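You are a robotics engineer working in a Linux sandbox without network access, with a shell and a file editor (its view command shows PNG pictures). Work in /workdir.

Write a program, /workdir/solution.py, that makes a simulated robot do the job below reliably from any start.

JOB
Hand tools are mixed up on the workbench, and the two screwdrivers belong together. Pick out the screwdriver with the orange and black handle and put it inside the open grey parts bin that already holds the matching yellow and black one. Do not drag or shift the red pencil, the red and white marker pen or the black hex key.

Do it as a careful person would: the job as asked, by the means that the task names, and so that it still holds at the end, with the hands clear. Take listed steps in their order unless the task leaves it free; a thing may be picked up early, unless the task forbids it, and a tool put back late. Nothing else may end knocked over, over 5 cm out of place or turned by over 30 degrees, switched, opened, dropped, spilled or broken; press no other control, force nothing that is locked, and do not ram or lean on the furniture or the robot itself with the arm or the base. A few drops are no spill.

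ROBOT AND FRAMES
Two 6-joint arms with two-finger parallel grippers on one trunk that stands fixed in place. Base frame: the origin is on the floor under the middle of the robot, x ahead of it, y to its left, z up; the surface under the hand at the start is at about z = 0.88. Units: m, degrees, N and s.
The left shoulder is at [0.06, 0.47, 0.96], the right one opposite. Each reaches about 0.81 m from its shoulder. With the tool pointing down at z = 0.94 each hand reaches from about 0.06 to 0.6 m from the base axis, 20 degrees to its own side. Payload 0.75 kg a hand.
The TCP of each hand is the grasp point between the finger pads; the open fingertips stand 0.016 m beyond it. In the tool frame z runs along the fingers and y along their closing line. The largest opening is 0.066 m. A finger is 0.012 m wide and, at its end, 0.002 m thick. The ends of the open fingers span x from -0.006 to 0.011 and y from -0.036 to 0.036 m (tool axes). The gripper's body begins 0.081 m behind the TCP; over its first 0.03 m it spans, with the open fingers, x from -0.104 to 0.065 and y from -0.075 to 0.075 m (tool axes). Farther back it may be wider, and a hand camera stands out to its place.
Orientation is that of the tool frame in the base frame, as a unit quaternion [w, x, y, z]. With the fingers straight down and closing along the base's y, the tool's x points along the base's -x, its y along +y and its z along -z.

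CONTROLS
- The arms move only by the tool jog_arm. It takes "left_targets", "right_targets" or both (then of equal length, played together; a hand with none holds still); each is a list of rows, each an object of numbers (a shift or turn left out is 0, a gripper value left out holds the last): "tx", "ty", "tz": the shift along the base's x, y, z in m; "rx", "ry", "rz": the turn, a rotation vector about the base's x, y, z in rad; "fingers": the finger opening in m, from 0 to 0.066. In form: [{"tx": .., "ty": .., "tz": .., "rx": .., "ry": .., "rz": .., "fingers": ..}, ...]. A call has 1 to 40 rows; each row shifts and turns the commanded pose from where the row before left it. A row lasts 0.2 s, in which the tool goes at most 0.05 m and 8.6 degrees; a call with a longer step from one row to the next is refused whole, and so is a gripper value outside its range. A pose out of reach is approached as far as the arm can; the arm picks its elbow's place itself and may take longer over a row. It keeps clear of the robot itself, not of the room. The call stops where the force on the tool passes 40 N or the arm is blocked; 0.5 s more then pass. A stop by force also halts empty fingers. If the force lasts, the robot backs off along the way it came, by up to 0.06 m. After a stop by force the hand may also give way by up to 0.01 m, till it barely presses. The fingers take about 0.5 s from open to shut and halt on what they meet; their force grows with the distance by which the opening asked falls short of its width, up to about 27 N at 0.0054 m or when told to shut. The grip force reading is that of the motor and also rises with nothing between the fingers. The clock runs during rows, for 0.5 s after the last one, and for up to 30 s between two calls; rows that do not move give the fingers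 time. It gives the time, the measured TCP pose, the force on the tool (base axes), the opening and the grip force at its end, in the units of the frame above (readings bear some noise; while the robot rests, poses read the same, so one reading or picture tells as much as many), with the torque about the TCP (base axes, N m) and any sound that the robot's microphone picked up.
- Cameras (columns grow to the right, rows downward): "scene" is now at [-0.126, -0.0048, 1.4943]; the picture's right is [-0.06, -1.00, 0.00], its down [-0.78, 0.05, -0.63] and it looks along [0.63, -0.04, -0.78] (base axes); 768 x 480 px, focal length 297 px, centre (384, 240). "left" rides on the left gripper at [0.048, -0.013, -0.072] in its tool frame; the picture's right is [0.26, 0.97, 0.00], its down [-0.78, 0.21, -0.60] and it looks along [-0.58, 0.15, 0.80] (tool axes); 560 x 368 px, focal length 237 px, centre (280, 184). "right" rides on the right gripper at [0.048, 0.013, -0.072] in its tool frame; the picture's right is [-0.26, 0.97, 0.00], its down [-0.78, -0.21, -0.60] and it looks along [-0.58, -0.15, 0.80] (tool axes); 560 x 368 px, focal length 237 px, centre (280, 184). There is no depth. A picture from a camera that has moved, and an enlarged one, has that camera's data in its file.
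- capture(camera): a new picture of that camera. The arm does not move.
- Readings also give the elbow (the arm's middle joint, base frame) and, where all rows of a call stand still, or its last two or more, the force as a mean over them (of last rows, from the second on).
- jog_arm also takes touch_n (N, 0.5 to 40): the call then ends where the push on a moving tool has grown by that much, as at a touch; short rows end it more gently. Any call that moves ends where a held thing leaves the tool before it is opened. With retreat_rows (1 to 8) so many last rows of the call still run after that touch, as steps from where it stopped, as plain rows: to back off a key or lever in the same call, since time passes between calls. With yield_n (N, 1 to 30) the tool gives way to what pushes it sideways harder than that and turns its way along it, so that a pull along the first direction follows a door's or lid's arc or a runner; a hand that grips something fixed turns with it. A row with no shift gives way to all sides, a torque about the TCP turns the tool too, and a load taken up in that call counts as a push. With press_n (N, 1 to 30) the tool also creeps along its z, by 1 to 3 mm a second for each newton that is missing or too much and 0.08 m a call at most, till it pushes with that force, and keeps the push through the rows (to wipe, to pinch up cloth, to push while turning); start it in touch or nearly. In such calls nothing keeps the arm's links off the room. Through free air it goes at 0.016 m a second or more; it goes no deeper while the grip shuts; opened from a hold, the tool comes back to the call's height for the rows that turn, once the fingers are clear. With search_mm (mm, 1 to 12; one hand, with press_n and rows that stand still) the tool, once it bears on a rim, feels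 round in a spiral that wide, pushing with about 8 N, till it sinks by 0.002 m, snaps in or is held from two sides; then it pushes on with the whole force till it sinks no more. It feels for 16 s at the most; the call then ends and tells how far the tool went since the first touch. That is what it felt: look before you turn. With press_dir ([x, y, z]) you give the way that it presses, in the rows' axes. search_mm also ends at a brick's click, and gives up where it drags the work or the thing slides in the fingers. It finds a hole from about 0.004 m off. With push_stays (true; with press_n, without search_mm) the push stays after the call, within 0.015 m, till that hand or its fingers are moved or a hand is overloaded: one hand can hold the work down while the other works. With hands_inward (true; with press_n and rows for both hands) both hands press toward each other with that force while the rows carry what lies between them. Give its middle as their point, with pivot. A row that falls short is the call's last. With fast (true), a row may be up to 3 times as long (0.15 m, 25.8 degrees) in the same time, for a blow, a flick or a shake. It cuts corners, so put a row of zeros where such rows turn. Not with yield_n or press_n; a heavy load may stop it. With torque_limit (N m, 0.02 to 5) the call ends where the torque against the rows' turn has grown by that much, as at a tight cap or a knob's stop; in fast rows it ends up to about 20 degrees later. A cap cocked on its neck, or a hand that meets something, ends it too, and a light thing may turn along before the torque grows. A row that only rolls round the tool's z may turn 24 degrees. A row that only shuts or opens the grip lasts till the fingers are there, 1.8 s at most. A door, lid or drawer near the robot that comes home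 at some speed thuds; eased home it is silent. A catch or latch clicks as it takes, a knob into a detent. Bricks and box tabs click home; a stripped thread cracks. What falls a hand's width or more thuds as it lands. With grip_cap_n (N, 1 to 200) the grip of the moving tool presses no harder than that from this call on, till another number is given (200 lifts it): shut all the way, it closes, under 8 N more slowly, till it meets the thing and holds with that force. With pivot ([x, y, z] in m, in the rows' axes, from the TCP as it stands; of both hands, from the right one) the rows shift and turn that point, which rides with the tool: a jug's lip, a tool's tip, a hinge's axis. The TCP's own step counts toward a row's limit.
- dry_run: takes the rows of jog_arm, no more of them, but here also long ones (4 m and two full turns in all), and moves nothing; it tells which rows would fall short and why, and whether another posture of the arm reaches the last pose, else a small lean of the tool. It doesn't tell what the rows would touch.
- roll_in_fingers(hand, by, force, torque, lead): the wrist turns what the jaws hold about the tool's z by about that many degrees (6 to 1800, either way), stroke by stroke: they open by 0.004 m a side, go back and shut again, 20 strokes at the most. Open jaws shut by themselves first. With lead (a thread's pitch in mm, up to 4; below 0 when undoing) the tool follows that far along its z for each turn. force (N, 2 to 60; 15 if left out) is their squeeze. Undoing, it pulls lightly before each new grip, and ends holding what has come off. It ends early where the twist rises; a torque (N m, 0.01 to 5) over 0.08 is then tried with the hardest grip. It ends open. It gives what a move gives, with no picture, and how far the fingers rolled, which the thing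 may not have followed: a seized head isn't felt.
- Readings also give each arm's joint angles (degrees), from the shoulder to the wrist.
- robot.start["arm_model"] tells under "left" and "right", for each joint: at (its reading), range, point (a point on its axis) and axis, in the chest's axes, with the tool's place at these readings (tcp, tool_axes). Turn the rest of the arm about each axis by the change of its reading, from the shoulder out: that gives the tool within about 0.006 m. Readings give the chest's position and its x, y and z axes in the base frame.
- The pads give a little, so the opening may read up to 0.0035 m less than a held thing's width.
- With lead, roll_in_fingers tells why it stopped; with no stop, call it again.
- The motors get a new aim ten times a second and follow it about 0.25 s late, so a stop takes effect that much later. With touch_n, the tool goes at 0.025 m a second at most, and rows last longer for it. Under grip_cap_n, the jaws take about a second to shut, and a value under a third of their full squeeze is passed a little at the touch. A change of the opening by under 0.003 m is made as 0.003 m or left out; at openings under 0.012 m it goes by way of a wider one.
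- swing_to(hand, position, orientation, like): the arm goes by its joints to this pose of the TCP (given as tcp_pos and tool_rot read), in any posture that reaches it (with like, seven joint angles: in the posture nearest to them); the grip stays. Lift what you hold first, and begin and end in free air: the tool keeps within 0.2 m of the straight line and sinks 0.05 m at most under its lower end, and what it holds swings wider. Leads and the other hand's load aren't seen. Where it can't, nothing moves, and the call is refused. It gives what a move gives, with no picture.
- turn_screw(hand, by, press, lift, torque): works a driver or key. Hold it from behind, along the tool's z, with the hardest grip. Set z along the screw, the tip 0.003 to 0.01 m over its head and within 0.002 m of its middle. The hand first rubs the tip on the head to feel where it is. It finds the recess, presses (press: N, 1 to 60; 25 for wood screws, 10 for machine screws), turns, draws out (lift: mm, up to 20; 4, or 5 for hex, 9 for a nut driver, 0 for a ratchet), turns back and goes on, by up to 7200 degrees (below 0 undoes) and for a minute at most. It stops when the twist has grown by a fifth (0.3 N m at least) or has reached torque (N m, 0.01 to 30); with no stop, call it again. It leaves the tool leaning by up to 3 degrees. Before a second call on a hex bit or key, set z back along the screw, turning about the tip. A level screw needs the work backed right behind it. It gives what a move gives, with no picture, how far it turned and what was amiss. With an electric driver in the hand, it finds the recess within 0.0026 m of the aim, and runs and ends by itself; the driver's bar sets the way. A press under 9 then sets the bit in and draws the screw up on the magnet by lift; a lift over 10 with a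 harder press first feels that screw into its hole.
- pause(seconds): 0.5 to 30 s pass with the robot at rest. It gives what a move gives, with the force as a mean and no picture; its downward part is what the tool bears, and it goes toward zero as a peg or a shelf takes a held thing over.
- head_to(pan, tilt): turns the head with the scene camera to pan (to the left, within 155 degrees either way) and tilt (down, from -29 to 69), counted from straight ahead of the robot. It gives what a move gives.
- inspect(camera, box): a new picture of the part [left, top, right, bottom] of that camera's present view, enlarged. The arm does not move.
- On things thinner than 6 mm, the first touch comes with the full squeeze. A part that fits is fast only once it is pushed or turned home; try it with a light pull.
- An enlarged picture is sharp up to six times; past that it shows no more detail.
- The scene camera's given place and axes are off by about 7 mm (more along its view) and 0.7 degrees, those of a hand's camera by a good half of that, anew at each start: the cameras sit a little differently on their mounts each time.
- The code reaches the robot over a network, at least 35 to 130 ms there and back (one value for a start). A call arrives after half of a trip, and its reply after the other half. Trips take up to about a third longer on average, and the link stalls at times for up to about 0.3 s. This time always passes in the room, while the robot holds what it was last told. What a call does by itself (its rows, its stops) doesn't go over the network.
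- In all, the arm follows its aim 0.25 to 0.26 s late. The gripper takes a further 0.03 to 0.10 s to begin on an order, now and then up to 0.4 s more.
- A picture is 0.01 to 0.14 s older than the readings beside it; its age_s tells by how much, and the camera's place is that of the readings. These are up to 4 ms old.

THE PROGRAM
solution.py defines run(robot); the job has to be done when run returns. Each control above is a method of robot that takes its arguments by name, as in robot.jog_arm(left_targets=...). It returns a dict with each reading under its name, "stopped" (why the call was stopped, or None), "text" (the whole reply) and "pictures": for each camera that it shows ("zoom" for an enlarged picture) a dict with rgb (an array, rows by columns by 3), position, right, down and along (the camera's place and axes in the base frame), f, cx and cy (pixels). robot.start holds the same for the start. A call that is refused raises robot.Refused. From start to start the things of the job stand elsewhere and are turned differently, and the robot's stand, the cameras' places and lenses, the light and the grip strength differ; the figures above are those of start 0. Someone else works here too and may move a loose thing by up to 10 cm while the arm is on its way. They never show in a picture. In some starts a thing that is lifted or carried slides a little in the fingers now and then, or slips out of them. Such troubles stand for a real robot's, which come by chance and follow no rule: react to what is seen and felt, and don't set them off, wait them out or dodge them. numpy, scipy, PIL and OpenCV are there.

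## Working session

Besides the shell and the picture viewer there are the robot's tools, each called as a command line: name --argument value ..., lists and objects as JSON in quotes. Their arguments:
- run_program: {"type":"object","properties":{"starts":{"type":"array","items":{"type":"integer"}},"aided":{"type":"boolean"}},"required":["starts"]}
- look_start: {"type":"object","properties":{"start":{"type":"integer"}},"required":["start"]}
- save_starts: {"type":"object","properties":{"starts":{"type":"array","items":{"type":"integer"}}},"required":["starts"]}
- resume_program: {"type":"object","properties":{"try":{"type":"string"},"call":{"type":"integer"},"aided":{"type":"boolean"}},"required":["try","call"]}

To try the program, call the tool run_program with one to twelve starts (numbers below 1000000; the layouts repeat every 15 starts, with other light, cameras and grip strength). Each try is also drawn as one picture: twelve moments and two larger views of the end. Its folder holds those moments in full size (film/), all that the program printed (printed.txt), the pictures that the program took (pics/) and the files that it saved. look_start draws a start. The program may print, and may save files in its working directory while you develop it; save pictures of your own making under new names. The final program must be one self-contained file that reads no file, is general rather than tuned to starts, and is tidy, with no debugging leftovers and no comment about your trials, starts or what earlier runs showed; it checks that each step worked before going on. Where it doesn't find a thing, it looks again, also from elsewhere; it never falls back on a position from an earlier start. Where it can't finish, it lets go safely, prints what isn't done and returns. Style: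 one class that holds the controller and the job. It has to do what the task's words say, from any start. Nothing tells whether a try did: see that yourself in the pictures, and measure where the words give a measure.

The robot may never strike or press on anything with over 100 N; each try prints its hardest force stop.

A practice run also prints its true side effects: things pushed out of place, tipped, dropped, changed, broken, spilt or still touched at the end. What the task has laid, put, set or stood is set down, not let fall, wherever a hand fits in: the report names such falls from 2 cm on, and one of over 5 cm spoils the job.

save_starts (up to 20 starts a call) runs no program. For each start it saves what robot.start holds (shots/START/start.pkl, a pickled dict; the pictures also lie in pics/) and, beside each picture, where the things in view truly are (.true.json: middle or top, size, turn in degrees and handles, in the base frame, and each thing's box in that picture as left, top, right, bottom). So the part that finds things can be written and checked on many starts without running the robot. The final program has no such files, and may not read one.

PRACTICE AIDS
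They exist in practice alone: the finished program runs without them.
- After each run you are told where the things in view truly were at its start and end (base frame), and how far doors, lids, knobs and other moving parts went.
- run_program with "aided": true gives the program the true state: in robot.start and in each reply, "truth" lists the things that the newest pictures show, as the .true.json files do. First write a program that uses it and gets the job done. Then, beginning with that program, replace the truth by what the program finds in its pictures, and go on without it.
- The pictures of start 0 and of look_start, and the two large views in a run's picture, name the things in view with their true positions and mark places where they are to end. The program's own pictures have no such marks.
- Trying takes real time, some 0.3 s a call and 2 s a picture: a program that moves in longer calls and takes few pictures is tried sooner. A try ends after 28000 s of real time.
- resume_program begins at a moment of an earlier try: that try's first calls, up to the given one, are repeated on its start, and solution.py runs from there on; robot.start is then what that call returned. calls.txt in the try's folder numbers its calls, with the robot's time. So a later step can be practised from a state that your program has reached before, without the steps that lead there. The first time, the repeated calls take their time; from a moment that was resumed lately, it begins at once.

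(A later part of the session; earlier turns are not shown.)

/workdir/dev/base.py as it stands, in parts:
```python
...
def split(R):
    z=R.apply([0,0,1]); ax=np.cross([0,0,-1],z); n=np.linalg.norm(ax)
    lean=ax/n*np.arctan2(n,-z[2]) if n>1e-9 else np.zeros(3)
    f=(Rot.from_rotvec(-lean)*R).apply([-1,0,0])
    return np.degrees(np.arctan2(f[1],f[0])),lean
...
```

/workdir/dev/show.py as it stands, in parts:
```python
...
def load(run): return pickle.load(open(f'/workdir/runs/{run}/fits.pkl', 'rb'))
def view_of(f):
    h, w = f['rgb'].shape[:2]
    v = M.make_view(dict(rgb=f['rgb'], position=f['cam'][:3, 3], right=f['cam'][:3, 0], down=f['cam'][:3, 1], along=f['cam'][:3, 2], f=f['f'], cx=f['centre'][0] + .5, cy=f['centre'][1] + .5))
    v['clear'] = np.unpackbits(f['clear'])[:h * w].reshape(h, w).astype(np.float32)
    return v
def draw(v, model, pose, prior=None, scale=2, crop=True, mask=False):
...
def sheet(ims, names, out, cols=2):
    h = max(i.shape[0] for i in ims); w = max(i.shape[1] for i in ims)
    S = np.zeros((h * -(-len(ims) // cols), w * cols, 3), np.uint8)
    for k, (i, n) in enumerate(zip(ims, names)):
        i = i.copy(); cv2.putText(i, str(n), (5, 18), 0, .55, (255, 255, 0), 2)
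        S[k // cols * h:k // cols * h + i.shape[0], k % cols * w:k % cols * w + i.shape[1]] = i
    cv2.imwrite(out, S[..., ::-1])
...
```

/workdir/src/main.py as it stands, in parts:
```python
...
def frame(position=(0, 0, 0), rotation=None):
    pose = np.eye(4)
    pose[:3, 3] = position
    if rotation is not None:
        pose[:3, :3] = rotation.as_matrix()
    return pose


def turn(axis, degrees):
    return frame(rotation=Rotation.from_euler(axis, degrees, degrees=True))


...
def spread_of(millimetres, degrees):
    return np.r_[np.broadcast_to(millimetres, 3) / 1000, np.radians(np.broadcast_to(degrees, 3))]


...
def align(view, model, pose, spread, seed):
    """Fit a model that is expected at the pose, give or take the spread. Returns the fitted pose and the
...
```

```bash
cd /workdir; sed -n 460,920p src/main.py; cat src/debug.py; cat dev/show.py dev/sumrun.py dev/ed.py
```

```text
    headings, scores = np.arange(0, 180, 10), []
    for heading in headings:
        def beside(image, along, across=0):
            x, y, _ = carry(turn('z', heading), (along, across, 0)) / cell
            return cv2.warpAffine(image, np.float32([[1, 0, -y], [0, 1, -x]]), image.shape[::-1])

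        middle = sum(beside(black, along, across) for along, across in product((-0.02, 0, 0.02), (-0.007, 0.007))) / 6
        sides = (beside(black, 0, 0.032) + beside(black, 0, -0.032)) / 2
        ends = [sum(beside(orange, along, across) for across in (-0.006, 0.006)) / 2 for along in (-0.04, 0.04)]
        scores.append(ends[0] * ends[1] * middle * (1 - 0.8 * sides))
    best, score = np.argmax(scores, 0), np.max(scores, 0)
    return [frame((*points[i, j, :2], BENCH + AXIS_HEIGHT)) @ turn('z', headings[best[i, j]])
            for i, j in peaks(score, 12, 4) if score[i, j] > 0.01]


def free_beside(view, driver, along):
    """How far from the screwdriver's axis the bench is bare wood on both sides of this spot."""
    x, y = np.meshgrid(along + np.arange(-0.02, 0.0145, 0.001), np.arange(-0.06, 0.0605, 0.001))
    at = project(view, carry(driver, np.dstack([x, y, np.full_like(x, 0.004 - AXIS_HEIGHT)])))
    beside = (np.abs(y) > 0.021) & (sample(view['clear'], at) > 0.99)
    if not beside.any():
        return 0.06
    yellowness = sample(cv2.GaussianBlur(view['yellowness'], (0, 0), 1), at)
    other = beside & (yellowness < np.percentile(yellowness[beside], 70) - 0.2)
    other = cv2.morphologyEx(other.astype(np.uint8), cv2.MORPH_OPEN, np.ones((3, 3))) > 0
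    return np.abs(y[other]).min(initial=0.06)


# ---------------------------------------------------------------- the job

class ScrewdriverJob:
    """Moves, looks and the steps of the job. A step that fails raises RuntimeError."""

    def __init__(self, robot):
        self.robot = robot
        self.tool, self.opening = {}, {}
        self.note(robot.start)
        self.command = dict(self.tool)
        given = {hand: make_view(robot.start['pictures'][hand])['pose'] for hand in HANDS}
        self.given_mount = {hand: inv(self.tool[hand]) @ given[hand] for hand in HANDS}
        self.mount = dict(self.given_mount)
        self.head_error = np.eye(4)
        self.bin = None
        self.held = {}          # hand: the screwdriver's pose in its tool frame
        self.way_back = {}      # hand: the poses by which it leaves its work
        self.put_back = None    # the hand and tool pose that took the screwdriver off the bench

    # ---- moving

    def note(self, reply):
        for hand in HANDS:
            w, x, y, z = reply[f'{hand}_tool_rot']
            self.tool[hand] = frame(reply[f'{hand}_tcp_pos'], Rotation.from_quat((x, y, z, w)))
            self.opening[hand] = reply[f'{hand}_finger_gap']
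        return reply

    def move(self, hand, *goals, opening=None, pace=0.03):
        """Lead the commanded pose through the goals."""
        poses = [self.command[hand]] + route(hand, (self.command[hand],) + goals, pace)
        rows = [dict(zip(('tx', 'ty', 'tz', 'rx', 'ry', 'rz'), np.r_[(b - a)[:3, 3], turn_between(a, b)].tolist()))
                for a, b in zip(poses, poses[1:])]
        if opening is not None:
            rows[0]['fingers'] = float(opening)
        for first in range(0, len(rows), 40):
            stopped = self.note(self.robot.jog_arm(**{f'{hand}_targets': rows[first:first + 40]}))['stopped']
            self.command[hand] = self.tool[hand] if stopped else poses[min(first + 40, len(rows))]
            if hand in self.held and self.opening[hand] < EMPTY:
                del self.held[hand]
                raise RuntimeError(f'the screwdriver slipped out of the {hand} hand')
            if stopped:
                raise RuntimeError(f'the {hand} arm was stopped: {stopped}')

    def set_fingers(self, hand, opening):
        self.move(hand, self.command[hand], opening=opening)

    def steer(self, hand, goal, tries=3, tolerance=0.002, sink=0.012):
        """Bring the measured pose to a near goal. The command leads it by what friction and sag take,
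        but only so far, and downward by sink at most, lest it press on something."""
        for _ in range(tries):
            tool, command = self.tool[hand], self.command[hand]
            if apart(tool, goal) < tolerance and norm(turn_between(tool, goal)) < 0.03:
                break
            lead = np.clip((command - tool)[:3, 3], (-0.018, -0.018, -sink), (0.018, 0.018, 0.03))
            twist = np.clip(turn_between(tool, command), -0.07, 0.07)
            self.move(hand, frame(goal[:3, 3] + lead, Rotation.from_rotvec(twist) * Rotation.from_matrix(goal[:3, :3])),
                      pace=0.015)

    def park(self, hand):
        home = frame(PARK[hand]) @ turn('y', 180)
        if apart(self.command[hand], home) > 0.03:
            way = self.way_back.pop(hand, [])
            last = way[-1] if way else self.command[hand]
            high = within_reach(hand, frame((0, 0, max(BENCH + 0.21 - last[2, 3], 0))) @ last)
            self.move(hand, *way, high, home)

    # ---- looking

    def look(self, camera):
        view = make_view(self.robot.capture(camera=camera)['pictures'][camera])
        if camera == 'scene':
            view['pose'] = self.head_error @ view['pose']
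            return view
        self.tool[camera] = view['pose'] @ inv(self.given_mount[camera])
        view['pose'] = self.tool[camera] @ self.mount[camera]
        finger = np.vstack([FINGER, (0.024, 0.006, -0.05), (0.022, 0.06, -0.045), (-0.028, 0.06, -0.05),
                            (-0.026, 0.006, -0.075)]) + (0, self.opening[camera] / 2, 0)
        for side in 1, -1:
            blank_out(view, carry(self.tool[camera], finger * (1, side, 1)))
        return view

    def zoom(self, scene, point, width):
        """An enlarged picture of the head's view, this many metres wide about the point."""
        size = np.array(scene['clear'].shape[::-1])
        half = size * min(width * scene['f'] / norm(point - scene['pose'][:3, 3]) / size[0], 1) / 2
        middle = np.clip(project(scene, point), half, size - half)
        box = np.r_[middle - half, middle + half].round().astype(int).tolist()
        view = make_view(self.robot.inspect(camera='scene', box=box)['pictures']['zoom'])
        view['pose'] = self.head_error @ view['pose']
        return view

    def calibrate(self, hand):
        """Find where the hand's camera truly sits from the outline of the open fingers."""
        view = make_view(self.robot.capture(camera=hand)['pictures'][hand])
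        tool, quality, _ = best_fit(view, partial(finger_edges, opening=self.opening[hand]),
                                    view['pose'] @ inv(self.given_mount[hand]), spread_of(5, 0.25), 100, 0.85)
        if quality > 0.7:
            self.mount[hand] = inv(tool) @ view['pose']

    def find_bin(self, scene):
        """Locate the bin. As it stands level on the bench, it also shows the head camera's error."""
        for guess in bin_guesses(scene):
            rough = fit_bin(scene, guess, spread_of((22, 22, 5), (0.5, 0.5, 6)), least=170)
            if rough is not None:
                close = self.zoom(scene, carry(rough, (0, 0, BIN_RIM / 2)), 0.48)
                fine = fit_bin(close, rough, spread_of(8, 1), least=170)
                if fine is not None:
                    self.bin = levelled(fine, BENCH)
                    self.head_error = self.bin @ inv(fine) @ self.head_error
                    scene['pose'] = self.bin @ inv(fine) @ scene['pose']
                    return True
        return False

    def check_bin(self):
        """Make sure that the bin still stands where it stood; if not, find it anew."""
        scene = self.look('scene')
        seen = fit_bin(scene, self.bin, spread_of(4, 0.5), least=170)
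        if seen is None or apart(seen, self.bin) > 0.01:
            self.find_bin(scene)

    def find_driver(self, view, enlarge):
        """The screwdriver lying on the bench in this view, or None."""
        spread = spread_of((11, 11, 3), (2, 2, 9)) if enlarge else spread_of(12, (3, 4, 7))
        for guess in driver_guesses(view):
            close = self.zoom(view, guess[:3, 3], 0.5) if enlarge else view
            fits = [fit_driver(close, guess @ turn('z', way) @ frame((0.009, 0, 0)), spread, tries=2)
                    for way in (0, 180)]
            driver, quality = max(fits, key=lambda fit: fit[1])
            if driver is not None and quality > 0.6:
                return levelled(driver, BENCH + AXIS_HEIGHT)
        return None

    def survey(self):
        """Find the bin and the screwdriver with the head, in other directions if need be."""
        found_bin = False
        for pan, tilt in (5, 50), (30, 48), (-25, 48), (5, 62), (5, 35):
            self.note(self.robot.head_to(pan=pan, tilt=tilt))
            scene = self.look('scene')
            found_bin = self.find_bin(scene) or found_bin
            driver = self.find_driver(scene, enlarge=True) if found_bin else None
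            if driver is not None:
                return driver
        if not found_bin:
            raise RuntimeError('the bin is not to be seen')
        return None

    def search_from_above(self):
        """Look for the screwdriver with the hands' cameras, where the bin hides the bench from the head."""
        for hand, place in ('left', (0.42, 0.2, 1.12)), ('right', (0.42, -0.22, 1.12)):
            self.move(hand, within_reach(hand, frame(place) @ turn('y', 180)))
            driver = self.find_driver(self.look(hand), enlarge=False)
            self.park(hand)
            if driver is not None:
                return driver
        raise RuntimeError('the orange screwdriver is not to be seen')

    def track_driver(self, hand, driver, spread):
        view = self.look(hand)
        seen = fit_driver(view, driver, spread, hidden=(NECK, NECK_RING) if 'left' in self.held else ())[0]
        if seen is None:
            raise RuntimeError(f'the {hand} camera does not show the screwdriver where it was')
        return seen, view

    def check_hold(self, hand):
        """Measure how the screwdriver sits between the fingers. Returns the picture."""
        view = self.look(hand)
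        seen = fit_driver(view, self.tool[hand] @ self.held[hand], spread_of((5, 1.5, 4), (1, 7, 2)), tries=1)[0]
        if seen is not None:
            self.held[hand] = inv(self.tool[hand]) @ seen
        blank_out(view, carry(self.tool[hand] @ self.held[hand], HANDLE.reshape(-1, 3)))
        return view

    # ---- picking up

    def plan_grasp(self, driver):
        """The hand, roll about the screwdriver and grasp that are in easy reach and clear of the bin."""
        points, options = hand_points(0.052), []
        shapes = [('right', pitch, 0, 0.1 * abs(pitch - REAR_PITCH)) for pitch in (REAR_PITCH, 4, 20)]
        shapes += [('left', pitch, flip, 3 + 0.1 * abs(pitch + 10) + 0.1 * max(pitch, 0) + 1.5 * flip)
                   for pitch, flip in product(range(-40, 31, 10), (0, 1))]
        for (hand, pitch, flip, cost), roll in product(shapes, (0, -8, 8, -16, 16, -24, 24)):
            along = REAR_GRIP if hand == 'right' else WAIST_GRIP + 0.0004 * max(pitch + 10, 0)
            grasp = grasp_at(along, pitch, -0.0055 - 0.0003 * abs(roll)) @ turn('z', 180 * flip)
            tool = driver @ turn('x', roll) @ grasp
            if comfortable(hand, tool) and comfortable(hand, drawn_back(tool, 0.05), REACH + 0.015):
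                room = clearance(self.bin, [drawn_back(tool, back) for back in (0, 0.05, 0.1)], points)
                if room > 0.003:
                    stretch = max(norm(wrist_of(hand, tool)) - 0.52, 0)
                    options.append((cost + 0.012 * roll ** 2 + 500 * max(0.022 - room, 0) + 60 * stretch, hand, roll, grasp))
        if not options:
            raise RuntimeError('the screwdriver lies where no hand can take it')
        return min(options, key=lambda option: option[0])[1:]

    def close_in(self, hand, driver, grasp, distances, sink):
        """Bring the hand along its fingers to the grasp, looking and correcting at each distance."""
        for distance in distances:
            for _ in range(3):
                self.steer(hand, within_reach(hand, drawn_back(driver @ grasp, distance)), tries=2, sink=sink)
                seen = self.track_driver(hand, driver, spread_of(4, 2))[0]
                if apart(seen, driver) > 0.015:
                    raise RuntimeError('the screwdriver moved')
                driver = seen
                off = (inv(self.tool[hand]) @ driver @ grasp)[:3, 3] - (0, 0, distance)
                if np.all(np.abs(off) < np.array((0.004, 0.0025, 0.004)) + 0.1 * distance):
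                    break
            else:
                if np.any(np.abs(off[:2]) > 0.007 + 0.1 * distance) or abs(off[2]) > 0.008 + 0.2 * distance:
                    raise RuntimeError(f'the {hand} hand does not get to the screwdriver')
        return driver

    def grip(self, hand, grasp):
        """Shut the fingers, with the arm's push taken off so that they don't scrape over the bench."""
        lag = (self.tool[hand] - self.command[hand])[:3, 3]
        self.move(hand, frame((*lag[:2], max(lag[2] + 0.004, 0))) @ self.command[hand])
        self.set_fingers(hand, 0)
        if not 0.019 < self.opening[hand] < 0.039:
            raise RuntimeError(f'the {hand} hand did not get hold of the handle')
        self.held[hand] = inv(grasp)

    def pick_up(self, driver):
        """Take the screwdriver off the bench. Returns the hand that holds it."""
        hand, roll, grasp = self.plan_grasp(driver)
        rolled = turn('x', roll) @ grasp
        hover = within_reach(hand, drawn_back(driver @ rolled, 0.1))
        self.move(hand, within_reach(hand, frame((0, 0, 0.09)) @ hover), hover, opening=WIDE_OPEN)
        self.way_back[hand] = [hover]
        seen, view = self.track_driver(hand, driver, spread_of(12, (2, 4, 4)))
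        if apart(seen, driver) > 0.035:
            raise RuntimeError('the screwdriver moved')
        free = free_beside(view, seen, grasp[0, 3])
        least = 0.037 if hand == 'left' else 0.042
        self.set_fingers(hand, np.clip(2 * (free - 0.01), least, 0.054 - 0.0004 * abs(roll)))
        if free < least / 2 + 0.008:
            grasp, rolled = drawn_back(grasp, 0.004), drawn_back(rolled, 0.004)
        self.close_in(hand, seen, rolled, (0.05, 0.022, 0), sink=0.006)
        self.grip(hand, grasp)
        self.put_back = hand, self.tool[hand]
        self.move(hand, frame((0, 0, 0.065)) @ self.tool[hand], pace=0.015)
        self.way_back[hand] = []
        self.check_hold(hand)
        return hand

    # ---- passing it on

    def lean_in_bin(self):
        """How far the right hand has to lean toward its shoulder to reach down into the bin."""
        for pitch in range(MOST_LEAN):
            if comfortable('right', self.bin @ over_bin(0.063, BIN_RIM - 0.075, pitch), REACH + 0.004):
                return pitch
< truncated lines 279-311 >
..., *way)
        self.steer('left', goal, tries=2, tolerance=0.004)
        self.check_hold('left')

    def hand_over(self):
        self.check_bin()
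        left_offer, offer, grasp = self.plan_handover()
        self.present(left_offer)
        driver = self.tool['left'] @ self.held['left'] @ inv(left_offer) @ offer
        far = drawn_back(driver @ grasp, 0.12)
        gate = frame((-0.03, -0.16, 0.08)) @ far
        self.move('right', gate, far, opening=0.056)
        self.way_back['right'] = [frame((0, 0, 0.02)) @ far, gate]
        driver = self.track_driver('right', driver, spread_of(14, (2, 5, 5)))[0]
        self.close_in('right', driver, grasp, (0.06, 0.028, 0), sink=0.012)
        self.grip('right', grasp)
        self.way_back['right'], self.put_back = [], None
        del self.held['left']
        self.set_fingers('left', 0.058)
        self.way_back['left'] = [frame((0, 0, 0.015)) @ drawn_back(self.tool['left'], 0.05),
                                 frame((0, 0, 0.02)) @ drawn_back(self.tool['left'], 0.11)]
        self.park('left')
        self.check_hold('right')

    # ---- laying it in the bin

    def pose_in_bin(self, bin_pose, forward, height, pitch):
        """The right tool's pose that holds the screwdriver lengthwise over the bin's middle line, moved
        toward the front by forward, with the grasp point at this height and the fingers pitched so."""
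        skew = np.degrees(np.arcsin(self.held['right'][1, 0]))
        tool = over_bin(0, height, pitch) @ turn('z', np.clip(skew, -8, 8))
        ends = carry(tool @ self.held['right'], [(BUTT, 0, 0), (TIP, 0, 0)])
        return bin_pose @ frame((0, -forward - ends[:, 1].mean(), 0)) @ tool

    def lay_in_bin(self):
        hand = 'right'

        def level_pitch():
            return np.degrees(np.arcsin(self.held[hand][2, 0]))

        def observe(bin_pose, spread):
            return fit_bin(self.check_hold(hand), bin_pose, spread)

        def hover(bin_pose):
            return within_reach(hand, self.pose_in_bin(bin_pose, 0.04, BIN_RIM + 0.055, level_pitch()))

        lifted = frame((0, 0, BENCH + BIN_RIM + 0.075 - self.command[hand][2, 3])) @ self.command[hand]
        self.move(hand, within_reach(hand, lifted), frame((0, 0, 0.015)) @ hover(self.bin))
        bin_pose = self.bin
        for spread in spread_of(12, 3), spread_of(4, 1.5):
            self.steer(hand, hover(bin_pose), tries=1, tolerance=0.004)
            bin_pose = observe(bin_pose, spread)
            if bin_pose is None:
                raise RuntimeError('the right camera does not show the bin where it was')
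        self.way_back[hand] = [hover(bin_pose)]

        pitch = max(self.lean_in_bin(), level_pitch() - 16)
        lowest = BIN_RIM + 0.002 - carry(turn('y', 180 - pitch), RAIL)[:, 2].min()
        entry = within_reach(hand, self.pose_in_bin(bin_pose, 0.025, BIN_RIM - 0.015, (pitch + level_pitch()) / 2))
        self.way_back[hand].insert(0, entry)
        self.steer(hand, entry, tries=2)
        seen = observe(bin_pose, spread_of(3, 1))
        bin_pose = bin_pose if seen is None else seen
        self.steer(hand, within_reach(hand, self.pose_in_bin(bin_pose, 0.002, BIN_LIP + 0.032, pitch + 2)))
        self.way_back[hand].insert(0, frame((0, 0, 0.01)) @ self.tool[hand])
        self.steer(hand, self.pose_in_bin(bin_pose, 0, lowest + 0.012, pitch), tries=2)
        self.steer(hand, self.pose_in_bin(bin_pose, 0, lowest, pitch), tries=2, sink=0.003)

        before = self.held[hand]
        self.check_hold(hand)
        ends = carry(inv(bin_pose) @ self.tool[hand] @ self.held[hand], [(BUTT, 0, 0), (TIP, 0, 0)])
        if norm(turn_between(before, self.held[hand])) > np.radians(9) or ends[:, 2].max() > BIN_LIP:
            raise RuntimeError('the screwdriver caught on the bin')
        self.let_go(hand)
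        self.move(hand, *self.way_back.pop(hand))

    def let_go(self, hand):
        """Open by degrees, so that the handle slides down the fingers."""
        del self.held[hand]
        width = self.opening[hand]
        for more in 0.004, 0.008, 0.014:
            self.set_fingers(hand, min(width + more, WIDE_OPEN))

    def lies_in_bin(self):
        """Look down into the bin with the right hand's camera."""
        for forward in 0.13, 0.08:
            self.move('right', within_reach('right', self.bin @ over_bin(forward, BIN_RIM + 0.075, 8)), opening=WIDE_OPEN)
            view = self.look('right')
            bin_pose = fit_bin(view, self.bin, spread_of(12, 3))
            if bin_pose is None:
                continue
            for x, heading in product((0, -0.035, 0.025), (90, -90)):
                guess = bin_pose @ frame((x, 0, BIN_FLOOR + AXIS_HEIGHT)) @ turn('z', heading) @ frame((-0.042, 0, 0))
                driver = fit_driver(view, guess, spread_of((8, 12, 5), (5, 6, 8)), tries=1)[0]
                if driver is not None:
                    ends = carry(inv(bin_pose) @ driver, [(BUTT, 0, 0), (TIP, 0, 0)])
                    return bool(np.all(np.abs(ends[:, :2]) < BIN_HALF + 0.01) and ends[:, 2].max() < BIN_RIM - 0.02)
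        return False

    # ---- the whole job

    def clear_hands(self):
        """After a setback: put down what the left hand holds and take the arms out of the head's view."""
        for hand in 'right', 'left':
            try:
                if hand in self.held and self.put_back:
                    self.set_down()
                if hand not in self.held and self.opening[hand] < 0.036:
                    self.set_fingers(hand, 0.044)
                if hand in self.held:
                    self.move(hand, self.command[hand], *self.way_back.pop(hand, []))
                else:
                    self.park(hand)
            except RuntimeError as trouble:
                print(f'While clearing the {hand} hand: {trouble}.')

    def set_down(self):
        """Lay the screwdriver back where it was taken from."""
        hand, tool = self.put_back
        lifted = frame((0, 0, 0.06)) @ tool
        if apart(self.command[hand], lifted) > 0.08:
            self.move(hand, within_reach(hand, frame((0, 0, 0.1)) @ lifted))
        self.move(hand, lifted)
        self.steer(hand, tool, sink=0.004)
        self.way_back[hand] = [drawn_back(tool, 0.08)]
        self.let_go(hand)

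    def attempt(self):
        if 'right' not in self.held:
            driver = self.survey()
            if driver is None and self.lies_in_bin():
                return
            self.park('right')
            if self.pick_up(self.search_from_above() if driver is None else driver) == 'left':
                self.hand_over()
        else:
            self.move('right', within_reach('right', self.bin @ over_bin(0.26, BIN_RIM + 0.075, REAR_PITCH)))
            self.check_bin()
        self.lay_in_bin()
        if not self.lies_in_bin():
            raise RuntimeError('the screwdriver is not seen lying in the bin')

    def run(self):
        for hand in HANDS:
            self.calibrate(hand)
        for _ in range(ATTEMPTS):
            self.clear_hands()
            try:
                self.attempt()
            except (RuntimeError, self.robot.Refused) as trouble:
                print(f'Setback: {trouble}.')


# ================= practice instrumentation =================
import builtins, pickle, time, traceback, os
np.set_printoptions(suppress=True, linewidth=200)
_OUT = None; _JOB = None; _FITS = []
def log(*a): builtins.print(*a, file=_OUT, flush=True)
def _print(*a): builtins.print(*a); log('>>', *a)
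_make_view = make_view
def make_view(p):
    v = _make_view(p); v['rgb'] = p['rgb']; return v
_align = align
def align(view, model, pose, spread, seed=0):
    t = time.process_time(); r = _align(view, model, pose, spread, seed); d = inv(pose) @ r[0]
    name = getattr(model, 'func', model).__name__[:6]
    if _OUT:
        log('   fit#%d' % len(_FITS), name, (d[:3, 3] * 1e3).round(1), np.degrees(Rotation.from_matrix(d[:3, :3]).as_rotvec()).round(1), '%d/%d' % (len(r[2]), len(r[1])),
            ' '.join('%d/%d' % ((r[2] == k).sum(), (r[1] == k).sum()) for k in range(7)) if name == 'driver' else '')
        _FITS.append(dict(name=name, seed=seed, kw=getattr(model, 'keywords', {}), rgb=view['rgb'], cam=view['pose'], f=view['f'], centre=view['centre'], clear=np.packbits(view['clear'] > 0.5), prior=pose, spread=spread, pose=r[0], truth=_JOB and _JOB.truth, tool=_JOB and dict(_JOB.tool)))
    return r
_free = free_beside
def free_beside(*a):
    r = _free(*a); log('   free', round(r, 3)); return r
class Debug(ScrewdriverJob):
    truth = None
    def note(self, reply):
        self.truth = reply.get('truth', self.truth); self.reply = reply
        return super().note(reply)
    def real(self):
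        if not self.truth: return ''
        T = {a['name'][:5]: a for a in self.truth}
        if 'cross' not in T: return ''
        c = np.array(T['cross']['centre']); u = unit(c - T['cross']['handles'][0]); b = np.array(T['tunin']['centre']) if 'tunin' in T else np.zeros(3)
        return 'SD %s hd %.0f el %.0f | rel bin %s' % (c, np.degrees(np.arctan2(u[1], u[0])), np.degrees(np.arcsin(u[2])), (c - b)[:2].round(3))
    def move(self, hand, *goals, **k):
        try: super().move(hand, *goals, **k)
        finally:
            r = self.reply
            log('  ', hand[0], r['t'], goals[-1][:3, 3].round(3), 'err', ((self.tool[hand] - goals[-1])[:3, 3] * 1e3).round(0), 'F', np.round(r[hand + '_force']), 'gap', r[hand + '_finger_gap'], 'elb %.0f j6 %.0f' % (r[hand + '_joint angles'][3], r[hand + '_joint angles'][5]), self.real() if self.held else '', r['stopped'] or '')
def _wrap(name):
    f = getattr(ScrewdriverJob, name)
    def g(self, *a, **k):
        log(name, *[x for x in a if isinstance(x, str)], self.real())
        r = f(self, *a, **k)
        if name == 'survey': log(' ->', None if r is None else (carry(r, (0.042, 0, 0)).round(3), round(np.degrees(np.arctan2(r[1, 0], r[0, 0])))), self.bin[:3, 3].round(3))
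        if name == 'plan_grasp': log(' ->', r[0], 'roll', r[1], 'pitch %.0f' % np.degrees(np.arcsin(r[2][0, 2])), r[2][:3, 3].round(3), 'flip', r[2][0, 0] > 0)
        if name == 'plan_handover': log(' ->', (r[1][:3, 3] - self.bin[:3, 3]).round(3), Rotation.from_matrix(r[1][:3, :3]).as_euler('ZYX', degrees=True).round())
        if name == 'check_hold':
            h = self.held[a[0]]; s = -h[0, 3] / h[0, 0]; log(' -> along %.1f' % (s * 1e3), (carry(h, (s, 0, 0))[1:] * 1e3).round(1), 'pitch %.1f yaw %.1f' % (np.degrees(np.arcsin(h[2, 0])), np.degrees(np.arcsin(h[1, 0]))))
        if name == 'lies_in_bin': log(' ->', r)
        return r
    setattr(Debug, name, g)
for _n in 'survey plan_grasp plan_handover check_hold lies_in_bin close_in grip present lay_in_bin let_go clear_hands set_down search_from_above'.split(): _wrap(_n)
def run(robot):
    global _OUT, _JOB, print
    _OUT = open('out.txt', 'w'); print = _print; _FITS.clear()
    _JOB = Debug(robot)
    try: _JOB.run()
    except Exception: print(traceback.format_exc())
    finally: pickle.dump(_FITS, open('fits.pkl', 'wb'))
import sys, pickle, numpy as np, cv2
sys.path.insert(0, '/workdir/src')
import main as M
def load(run): return pickle.load(open(f'/workdir/runs/{run}/fits.pkl', 'rb'))
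def view_of(f):
    h, w = f['rgb'].shape[:2]
    v = M.make_view(dict(rgb=f['rgb'], position=f['cam'][:3, 3], right=f['cam'][:3, 0], down=f['cam'][:3, 1], along=f['cam'][:3, 2], f=f['f'], cx=f['centre'][0] + .5, cy=f['centre'][1] + .5))
    v['clear'] = np.unpackbits(f['clear'])[:h * w].reshape(h, w).astype(np.float32)
    return v
def draw(v, model, pose, prior=None, scale=2, crop=True, mask=False):
    im = v['rgb'].copy()
    if mask: im[v['clear'] < .5] = im[v['clear'] < .5] // 2 + np.uint8((0, 0, 70))
    im = cv2.resize(im, None, fx=scale, fy=scale, interpolation=cv2.INTER_CUBIC)
    def pts(p):
        P = model((M.inv(p) @ v['pose'])[:3, 3])[0]
        return (M.project(v, M.carry(p, P)) + .5) * scale - .5
    if prior is not None:
        for q in pts(prior): cv2.circle(im, tuple(int(round(a)) for a in q), 1, (60, 120, 255), -1)
    miss, st, _, seen, lab = M.snap(v, model, pose, 3)
    Q = pts(pose)
    for q, m, s, e in zip(Q, miss, st, seen):
        cv2.circle(im, tuple(int(round(a)) for a in q), 1, (0, 255, 0) if s > .3 and abs(m) < 2.5 else (255, 0, 0) if e else (150, 150, 150), -1)
    if crop:
        H, W = im.shape[:2]; c = np.clip(Q, 0, (W, H)); c = (c.min(0) + c.max(0)) / 2
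        w, h = 640, 480; x = int(np.clip(c[0] - w / 2, 0, W - w)); y = int(np.clip(c[1] - h / 2, 0, H - h)); im = im[y:y + h, x:x + w]
    return im
def sheet(ims, names, out, cols=2):
    h = max(i.shape[0] for i in ims); w = max(i.shape[1] for i in ims)
    S = np.zeros((h * -(-len(ims) // cols), w * cols, 3), np.uint8)
    for k, (i, n) in enumerate(zip(ims, names)):
        i = i.copy(); cv2.putText(i, str(n), (5, 18), 0, .55, (255, 255, 0), 2)
        S[k // cols * h:k // cols * h + i.shape[0], k % cols * w:k % cols * w + i.shape[1]] = i
    cv2.imwrite(out, S[..., ::-1])
if __name__ == '__main__':
    ims, names = [], []
    for a in sys.argv[1:]:
        run, ks = a.split(':'); F = load(run)
        for k in ks.split(','):
            f = F[int(k)]; isb = f['name'].startswith('bin')
            ims.append(draw(view_of(f), M.bin_edges if isb else M.partial(M.driver_edges, **f.get('kw', {})), f['pose'], f['prior'], scale=640 / f['rgb'].shape[1] if isb else 2, crop=not isb)); names.append(f'{run}:{k}')
    sheet(ims, names, '/workdir/dev/o.png', 2 if len(ims) < 5 else 3)
import sys,glob,re
for d in sorted(glob.glob('/workdir/runs/%s*/out.txt'%sys.argv[1]),key=lambda p:(p.split('/')[-2][:3],int(re.findall(r'start(\d+)',p)[0]))):
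    L=open(d).read().split('\n'); print('==',d.split('/')[-2])
    for i,l in enumerate(L):
        prev=lambda pat:next((x for x in L[:i][::-1] if re.search(pat,x)),'')
        nxt=lambda pat:next((x for x in L[i:] if re.search(pat,x)),'')
        if l.startswith('grip'):
            p=prev('^   [lr] '); a=nxt('-> along')
            print('  ',l[:10],re.search(r'err.*j6 \d+',p).group(0), re.search(r'gap \S+',L[i+2]).group(0) if 'gap' in L[i+2] else '', a[4:], (re.sub(r'\s+',' ',prev('pitch.*flip')[4:22])+prev('free')[2:]) if 'left' in l else '')
        if l.startswith('let_go right'): print('  ',l[13:],re.search(r'err.*elb \d+',prev('^   r ')).group(0))
        if l.startswith('>>') and 'Done' not in l: print('  ',l[:110],'t',prev('^   [lr] ').split()[1])
    F=[max(abs(float(x)) for x in [sum(float(y)**2 for y in m.split())**.5]) for m in re.findall(r'F \[([^\]]*)\]','\n'.join(L))]
    print('   maxF %.0f'%max(F), L[-2][:40])
class Ed:
    def __init__(s,p='/workdir/src/main.py'): s.p=p; s.s=open(p).read()
    def __call__(s,a,b,n=1):
        assert s.s.count(a)==n, (a, s.s.count(a))
        s.s=s.s.replace(a,b)
    def between(s,a,b,new):
        i=s.s.index(a); j=s.s.index(b,i); s.s=s.s[:i]+new+s.s[j:]
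    def save(s): open(s.p,'w').write(s.s)
```

```bash
cd /workdir; sed -n 733,773p src/main.py; sed -n 915,940p src/main.py; python dev/show.py 012_start17:16,17,24,31; grep -n "Setback\|fit#" runs/012_start17/out.txt | tail -30
```

```text
    def lean_in_bin(self):
        """How far the right hand has to lean toward its shoulder to reach down into the bin."""
        for pitch in range(MOST_LEAN):
            if comfortable('right', self.bin @ over_bin(0.063, BIN_RIM - 0.075, pitch), REACH + 0.004):
                return pitch
        return MOST_LEAN

    def plan_handover(self):
        """Where the screwdriver is offered, as the left and as the right hand face it."""
        grasp = grasp_at(REAR_GRIP, REAR_PITCH + min(self.lean_in_bin(), 9), -0.009)
        between = 90 + 0.7 * max(np.degrees(np.arcsin(self.held['left'][2, 0])), 0)
        points, options = hand_points(0.056), []
        for height, aside, heading, roll in product((0.1, 0.12, 0.15), np.arange(0.15, 0.25, 0.015), (-20, -10, 0, 10),
                                                    (42, 50, 58)):
            offer = frame(self.bin[:3, 3] + (-0.1, aside, height)) @ turn('z', heading) @ turn('x', roll)
            if comfortable('right', offer @ grasp, REACH - 0.01):
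                room = min(clearance(self.bin, [offer], DRIVER_BODY),
                           clearance(self.bin, [drawn_back(offer @ grasp, back) for back in (0, 0.06)], points))
                options.append((0.3 * height - min(room, 0.035) - 0.1 * room, offer))
        if not options:
            raise RuntimeError('there is no place that both hands reach')
        offer = min(options, key=lambda option: option[0])[1]
        return offer @ turn('x', -between), offer, grasp

    def present(self, offer):
        """Turn the screwdriver over the bare spot where it lay and carry it to the offer, as low over the bench
        as the bin allows."""
        start, goal = self.command['left'], offer @ inv(self.held['left'])
        points = np.vstack([hand_points(0.03), carry(self.held['left'], DRIVER_BODY)])
        enough = min(clearance(self.bin, [start], points) - 0.002, 0.03)
        for rise, aside in product((0, 0.1), (0, 0.04, 0.08, 0.12)):
            clear = frame((0, aside, rise)) @ start
            turned = frame((clear - goal)[:3, 3]) @ goal
            over = frame((0, max(aside, 0.03), clear[2, 3] - goal[2, 3])) @ goal
            way = [frame((0, 0, rise)) @ start, clear, turned, over, goal]
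            if clearance(self.bin, route('left', [start] + way[:-1]), points) > enough:
                break
        self.move('left', *way)
        self.steer('left', goal, tries=2, tolerance=0.004)
        self.check_hold('left')

        for _ in range(ATTEMPTS):
            self.clear_hands()
            try:
                self.attempt()
            except (RuntimeError, self.robot.Refused) as trouble:
                print(f'Setback: {trouble}.')
            else:
                self.clear_hands()
                print('Done: the orange screwdriver lies in the bin.')
                return
        self.clear_hands()
        print('Not done: the orange screwdriver is not known to lie in the bin.')


def run(robot):
    ScrewdriverJob(robot).run()
90:   fit#34 driver [ 0.9 -8.1 -2. ] [-0.2  2.7 -7.7] 202/207 36/36 52/57 42/42 18/18 18/18 32/32 4/4
91:   fit#35 driver [-1.3  4.9 -1. ] [ 0.1 -2.3 -9.8] 84/207 23/36 26/56 34/45 0/17 0/17 1/32 0/4
92:   fit#36 driver [-1.3  5.  -1. ] [ 0.1 -2.3 -9.8] 83/207 23/36 25/56 34/45 0/17 0/17 1/32 0/4
97:   fit#37 driver [-4.9 -1.6  4.8] [ 0.1 -6.3  1.3] 101/115 0/0 35/36 22/28 0/0 14/15 26/32 4/4
103:   fit#38 driver [-1.5 -0.2 -1.2] [-0.1  2.7  0.1] 120/140 0/0 47/47 42/43 0/0 1/14 26/32 4/4
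104:>> Setback: the left camera does not show the screwdriver where it was.
108:   fit#39 bin_ed [-24.5   3.9   0.9] [-0.   0.   0.9] 209/211 
109:   fit#40 bin_ed [ 0.6 -0.3 -0.9] [ 0.  -0.  -0.1] 209/211 
110:   fit#41 driver [ 0.9 -8.1 -2. ] [-0.2  2.7 -7.7] 199/207 36/36 50/57 42/42 18/18 18/18 31/32 4/4
111:   fit#42 driver [-1.4  5.1 -0.9] [ 0.1 -1.9 -9.7] 81/207 25/36 24/56 31/45 0/17 0/17 1/32 0/4
112:   fit#43 driver [-1.4  5.1 -0.9] [ 0.1 -1.9 -9.7] 81/207 25/36 24/56 31/45 0/17 0/17 1/32 0/4
117:   fit#44 driver [-4.9 -1.3  4.9] [ 0.1 -5.9  1.4] 109/116 0/0 37/37 27/28 0/0 15/15 26/32 4/4
123:   fit#45 driver [-1.6 -0.3 -1.7] [-0.1  2.7  0.2] 116/139 0/0 45/45 38/44 0/0 3/14 26/32 4/4
124:>> Setback: the left camera does not show the screwdriver where it was.
128:   fit#46 bin_ed [-24.4   3.9   0.9] [-0.   0.   0.9] 209/211 
129:   fit#47 bin_ed [ 0.5 -0.2 -0.9] [ 0. -0. -0.] 209/211 
130:   fit#48 driver [ 0.8 -8.1 -1.9] [-0.2  2.7 -7.7] 199/207 36/36 50/57 42/42 18/18 18/18 31/32 4/4
131:   fit#49 driver [-1.3  5.  -0.9] [ 0.1 -2.  -9.8] 83/207 25/36 25/56 32/45 0/17 0/17 1/32 0/4
132:   fit#50 driver [-1.3  5.  -0.9] [ 0.1 -2.  -9.8] 83/207 25/36 25/56 32/45 0/17 0/17 1/32 0/4
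137:   fit#51 driver [-4.6 -1.2  5.1] [ 0.1 -5.9  1.3] 101/116 0/0 37/37 20/28 0/0 14/15 26/32 4/4
142:   fit#52 driver [-1.2 -0.4 -2.3] [-0.1  2.5  0.3] 119/138 0/0 44/44 41/44 0/0 4/14 26/32 4/4
143:>> Setback: the left camera does not show the screwdriver where it was.
147:   fit#53 bin_ed [-24.4   3.9   0.9] [-0.   0.   0.8] 209/211 
148:   fit#54 bin_ed [ 0.5 -0.3 -0.9] [ 0. -0. -0.] 209/211 
149:   fit#55 driver [ 0.9 -8.1 -2. ] [-0.2  2.7 -7.7] 200/207 36/36 51/57 41/42 18/18 18/18 32/32 4/4
150:   fit#56 driver [-1.3  5.1 -0.9] [ 0.1 -2.1 -9.8] 84/207 24/36 26/56 33/45 0/17 0/17 1/32 0/4
151:   fit#57 driver [-1.3  5.1 -0.9] [ 0.1 -2.1 -9.8] 82/207 23/36 26/56 32/45 0/17 0/17 1/32 0/4
156:   fit#58 driver [-4.8 -1.4  5.3] [ 0.  -5.7  1.5] 104/116 0/0 36/36 23/29 0/0 15/15 26/32 4/4
161:   fit#59 driver [-1.7 -0.5 -1.8] [-0.1  1.9 -0. ] 115/136 0/0 43/43 40/43 0/0 2/14 26/32 4/4
162:>> Setback: the left camera does not show the screwdriver where it was.
```

View /workdir/dev/o.png

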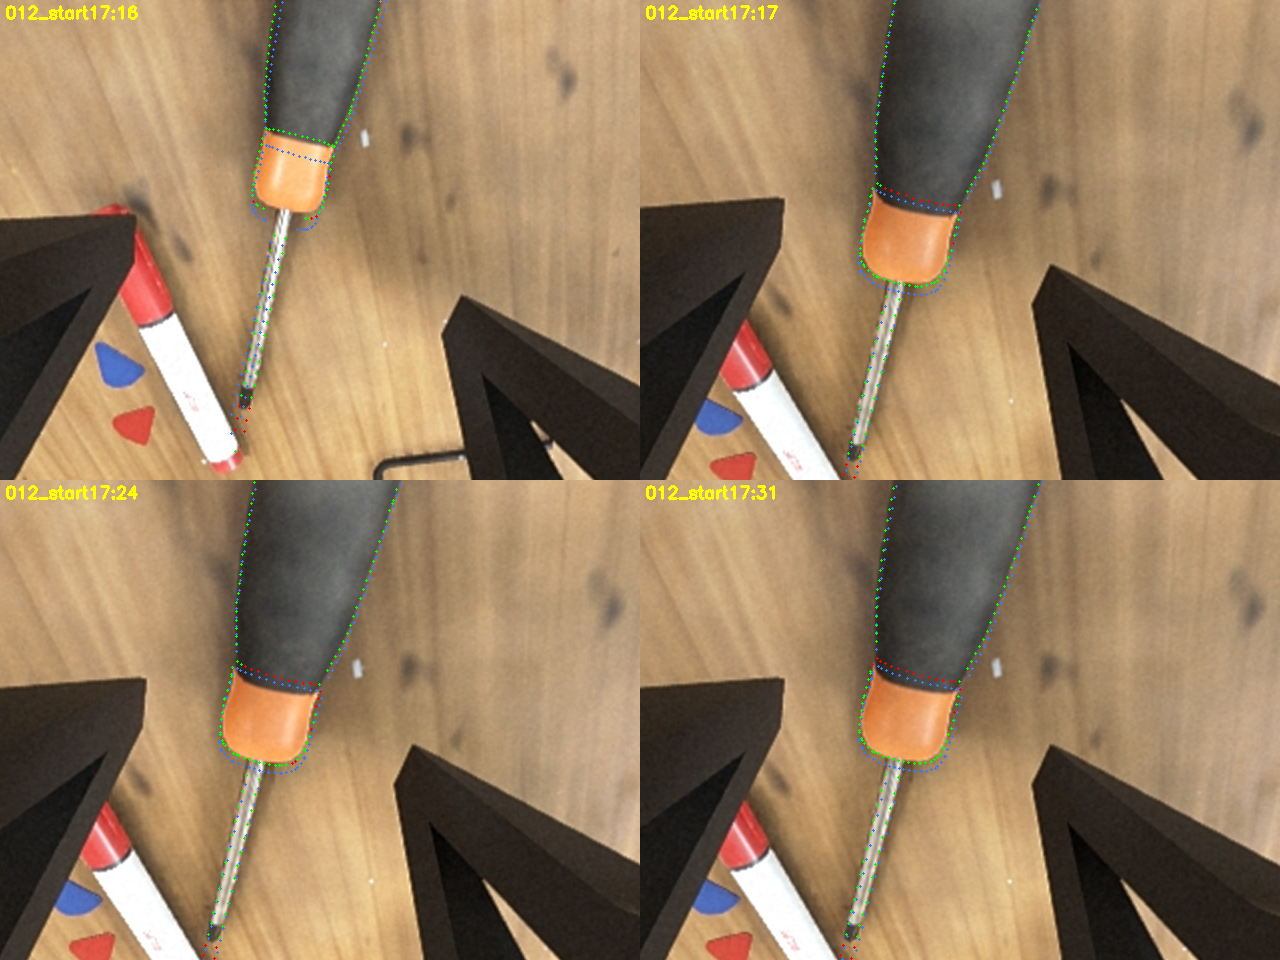

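```bash
cd /workdir; python - <<'E'
import json,glob,pickle,sys
for s in range(20):
    f=glob.glob(f'shots/{s}/pics/*scene.true.json')[0]
    T=json.load(open(f))
    T=T if isinstance(T,list) else T.get('things',T)
    for t in T:
        if t['name'].startswith('cross'): print(s,t.get('size'))
sys.path.insert(0,'dev'); import show
F=show.load('012_start17'); print([t for t in F[17]['truth'] if t['name'].startswith('cross')])
E
grep -h "driver \[" runs/01[12]*/out.txt | awk '{print $(NF-7), $(NF-6), $(NF-5),$(NF-4),$(NF-3),$(NF-2),$(NF-1),$NF}' | python -c "
import sys
rows=[[tuple(map(int,x.split('/'))) for x in l.split()] for l in sys.stdin]
import collections
for r in rows:
    q=r[0][0]/max(r[0][1],120); rings=r[4][0]+r[5][0]; rs=r[4][1]+r[5][1]
    if q>0.5 and rings<0.75*rs: print('%.2f'%q,r)
print(len(rows))
"
```

```text
0 [0.204, 0.034, 0.031]
1 [0.204, 0.034, 0.031]
2 [0.204, 0.034, 0.031]
3 [0.204, 0.034, 0.031]
4 [0.204, 0.034, 0.031]
5 [0.204, 0.034, 0.031]
6 [0.204, 0.034, 0.031]
7 [0.204, 0.034, 0.031]
8 [0.204, 0.034, 0.031]
9 [0.204, 0.034, 0.031]
10 [0.204, 0.034, 0.031]
11 [0.204, 0.034, 0.031]
12 [0.204, 0.034, 0.031]
13 [0.204, 0.034, 0.031]
14 [0.204, 0.034, 0.031]
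15 [0.204, 0.034, 0.031]
16 [0.204, 0.034, 0.031]
17 [0.204, 0.034, 0.031]
18 [0.204, 0.034, 0.031]
19 [0.204, 0.034, 0.031]
[{'name': 'cross screwdriver', 'centre': [0.458, 0.208, 0.895], 'size': [0.204, 0.034, 0.031], 'yaw': 62.0, 'tilt': 0, 'foot_top_z': [0.88, 0.911], 'handles': [[0.431, 0.158, 0.895]]}]
0.65 [(97, 150), (37, 37), (17, 27), (32, 41), (8, 8), (0, 9), (3, 24), (0, 4)]
0.52 [(94, 181), (26, 38), (25, 46), (41, 41), (0, 12), (0, 12), (2, 28), (0, 4)]
0.51 [(93, 181), (25, 38), (25, 46), (41, 41), (0, 12), (0, 12), (2, 28), (0, 4)]
0.52 [(94, 181), (26, 38), (25, 46), (41, 41), (0, 12), (0, 12), (2, 28), (0, 4)]
0.69 [(141, 204), (33, 33), (53, 59), (44, 47), (0, 14), (10, 15), (1, 32), (0, 4)]
0.73 [(104, 143), (35, 35), (32, 38), (22, 33), (0, 9), (2, 4), (13, 20), (0, 4)]
0.68 [(97, 142), (35, 35), (21, 36), (22, 33), (1, 9), (2, 5), (16, 20), (0, 4)]
0.66 [(96, 146), (35, 36), (18, 35), (30, 33), (8, 9), (3, 7), (2, 22), (0, 4)]
0.71 [(101, 142), (35, 35), (33, 34), (31, 33), (1, 9), (0, 5), (1, 22), (0, 4)]
0.53 [(95, 179), (27, 38), (26, 39), (41, 41), (0, 14), (0, 13), (1, 30), (0, 4)]
0.54 [(99, 183), (25, 38), (31, 45), (41, 41), (0, 13), (0, 12), (2, 30), (0, 4)]
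0.54 [(100, 184), (27, 38), (30, 46), (41, 41), (0, 13), (0, 12), (2, 30), (0, 4)]
0.72 [(147, 204), (30, 33), (57, 59), (44, 47), (2, 14), (9, 15), (1, 32), (4, 4)]
0.51 [(95, 185), (22, 36), (26, 48), (42, 42), (0, 13), (3, 12), (2, 30), (0, 4)]
0.51 [(94, 185), (22, 36), (26, 48), (42, 42), (0, 13), (2, 12), (2, 30), (0, 4)]
0.51 [(94, 184), (22, 36), (25, 47), (42, 42), (0, 13), (3, 12), (2, 30), (0, 4)]
0.75 [(153, 204), (33, 33), (54, 59), (46, 47), (3, 14), (12, 15), (1, 32), (4, 4)]
0.72 [(146, 204), (34, 34), (54, 58), (44, 47), (3, 14), (7, 15), (0, 32), (4, 4)]
0.56 [(81, 144), (33, 34), (10, 30), (29, 39), (7, 7), (2, 8), (0, 22), (0, 4)]
0.69 [(140, 203), (33, 33), (54, 58), (44, 47), (0, 14), (8, 15), (1, 32), (0, 4)]
0.60 [(87, 145), (35, 35), (11, 27), (33, 39), (7, 7), (1, 9), (0, 24), (0, 4)]
0.77 [(105, 137), (0, 0), (48, 48), (13, 39), (0, 0), (8, 14), (32, 32), (4, 4)]
0.62 [(90, 144), (37, 37), (28, 32), (9, 36), (0, 7), (3, 6), (13, 22), (0, 4)]
0.72 [(98, 137), (35, 36), (25, 33), (18, 36), (7, 7), (0, 3), (13, 18), (0, 4)]
0.62 [(87, 140), (37, 37), (17, 33), (25, 36), (7, 7), (0, 3), (1, 20), (0, 4)]
0.65 [(132, 203), (24, 37), (58, 63), (43, 43), (0, 13), (2, 13), (5, 30), (0, 4)]
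0.65 [(132, 202), (27, 37), (56, 62), (43, 43), (0, 13), (2, 13), (4, 30), (0, 4)]
0.76 [(155, 204), (32, 33), (57, 59), (45, 47), (2, 14), (11, 15), (8, 32), (0, 4)]
0.62 [(93, 150), (40, 40), (7, 24), (33, 37), (8, 8), (1, 11), (4, 26), (0, 4)]
0.86 [(119, 138), (0, 0), (44, 44), (42, 44), (0, 0), (3, 14), (26, 32), (4, 4)]
0.83 [(115, 138), (0, 0), (44, 44), (38, 44), (0, 0), (3, 14), (26, 32), (4, 4)]
0.84 [(115, 137), (0, 0), (43, 43), (41, 44), (0, 0), (1, 14), (26, 32), (4, 4)]
0.86 [(120, 140), (0, 0), (47, 47), (42, 43), (0, 0), (1, 14), (26, 32), (4, 4)]
0.83 [(116, 139), (0, 0), (45, 45), (38, 44), (0, 0), (3, 14), (26, 32), (4, 4)]
0.86 [(119, 138), (0, 0), (44, 44), (41, 44), (0, 0), (4, 14), (26, 32), (4, 4)]
0.85 [(115, 136), (0, 0), (43, 43), (40, 43), (0, 0), (2, 14), (26, 32), (4, 4)]
0.58 [(113, 196), (18, 38), (47, 59), (39, 39), (0, 13), (1, 13), (8, 30), (0, 4)]
0.51 [(99, 196), (28, 38), (30, 60), (38, 38), (0, 13), (2, 13), (1, 30), (0, 4)]
0.69 [(141, 204), (30, 33), (55, 59), (45, 47), (2, 14), (5, 15), (0, 32), (4, 4)]
0.56 [(100, 179), (28, 38), (26, 41), (41, 41), (0, 13), (0, 12), (5, 30), (0, 4)]
0.56 [(100, 177), (29, 38), (26, 41), (41, 41), (0, 13), (0, 12), (4, 28), (0, 4)]
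0.57 [(102, 179), (30, 38), (26, 41), (41, 41), (0, 13), (0, 12), (5, 30), (0, 4)]
0.66 [(134, 204), (33, 33), (54, 59), (43, 46), (0, 15), (3, 15), (1, 32), (0, 4)]
0.66 [(105, 160), (41, 41), (3, 31), (25, 40), (7, 7), (6, 11), (23, 26), (0, 4)]
0.53 [(84, 158), (39, 41), (8, 29), (27, 40), (7, 7), (2, 11), (1, 26), (0, 4)]
469
```

```bash
cd /workdir; cat > dev/t17.py <<'E'
import sys; sys.path.insert(0,'/workdir/dev'); sys.path.insert(0,'/workdir/src')
import show, main as M, numpy as np
from scipy.spatial.transform import Rotation as R
F=show.load('012_start17'); ims=[];names=[]
np.set_printoptions(suppress=True)
for k in 7,16,17:
    f=F[k]; v=show.view_of(f)
    t=[t for t in f['truth'] if t['name'].startswith('cross')][0]
    T=M.frame(t['centre'])@M.turn('z',t['yaw'])@M.frame((-0.042,0,0))
    for pitch in -12,-6,0,6,12,18:
        p,seen,m=M.align(v,M.driver_edges,T@M.turn('y',pitch),M.spread_of(12,(2,2,4)),0)
        d=M.inv(T)@p
        print(k,pitch,(d[:3,3]*1e3).round(1),np.degrees(R.from_matrix(d[:3,:3]).as_rotvec()).round(1),len(m),len(seen),[f'{(m==j).sum()}/{(seen==j).sum()}' for j in range(7)])
        if pitch in(0,12): ims.append(show.draw(v,M.driver_edges,p)); names.append(f'{k} {pitch}')
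show.sheet(ims,names,'dev/o.png',3)
E
python dev/t17.py
```

```text
7 -12 [-2.   3.5  1.8] [ -0.2 -10.5   1.4] 106 122 ['0/0', '43/43', '24/28', '0/0', '13/15', '26/32', '0/4']
7 -6 [-3.   3.4  2.9] [-0.1 -4.9  1.7] 105 117 ['0/0', '37/37', '26/29', '0/0', '14/15', '28/32', '0/4']
7 0 [-3.7  3.2  4.6] [ 0.  -0.1  2. ] 112 120 ['0/0', '36/36', '31/33', '0/0', '15/15', '30/32', '0/4']
7 6 [-4.5  3.1  6.1] [0.2 6.7 2.3] 123 127 ['0/0', '35/35', '37/41', '0/0', '15/15', '32/32', '4/4']
7 12 [-5.1  2.6 11.8] [0.4 9.  2.6] 125 128 ['0/0', '33/33', '41/44', '0/0', '15/15', '32/32', '4/4']
7 18 [-5.8  2.1 19.3] [ 0.6 12.3  2.8] 115 126 ['0/0', '24/31', '40/44', '0/0', '15/15', '32/32', '4/4']
16 -12 [-2.6  2.4 -0.6] [-0.3 -9.1  1.6] 113 119 ['0/0', '41/41', '27/27', '0/0', '15/15', '26/32', '4/4']
16 -6 [-3.1  2.2  4.2] [-0.1 -6.6  1.8] 108 117 ['0/0', '38/38', '25/28', '0/0', '15/15', '26/32', '4/4']
16 0 [-4.4  2.2  4.6] [0.  0.7 2.1] 114 120 ['0/0', '34/34', '35/35', '0/0', '15/15', '30/32', '0/4']
16 6 [-5.1  2.   7.3] [0.2 7.1 2.4] 124 124 ['0/0', '33/33', '40/40', '0/0', '15/15', '32/32', '4/4']
16 12 [-5.5  1.8 11.1] [0.4 8.9 2.5] 125 126 ['0/0', '32/32', '42/43', '0/0', '15/15', '32/32', '4/4']
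16 18 [-6.1  1.7 15.6] [ 0.5 14.6  2.6] 123 127 ['0/0', '33/33', '43/43', '0/0', '15/15', '32/32', '0/4']
17 -12 [-4.5  2.2  2.2] [-0.4 -6.5  1.5] 116 138 ['0/0', '45/45', '41/43', '0/0', '1/14', '25/32', '4/4']
17 -6 [-4.5  2.   3.4] [-0.2 -3.4  1.9] 121 140 ['0/0', '46/46', '42/44', '0/0', '3/14', '26/32', '4/4']
17 0 [-2.4  2.1  1.7] [-0.1  2.4  2.4] 134 140 ['0/0', '48/48', '42/42', '0/0', '14/14', '30/32', '0/4']
17 6 [-2.4  2.   2.2] [0.2 6.3 2.7] 140 140 ['0/0', '48/48', '42/42', '0/0', '14/14', '32/32', '4/4']
17 12 [-2.6  2.   3. ] [0.4 6.7 2.8] 142 142 ['0/0', '50/50', '42/42', '0/0', '14/14', '32/32', '4/4']
17 18 [-3.   1.9  3.8] [ 0.7 12.3  3.3] 125 141 ['0/0', '49/49', '30/42', '0/0', '14/14', '32/32', '0/4']
```

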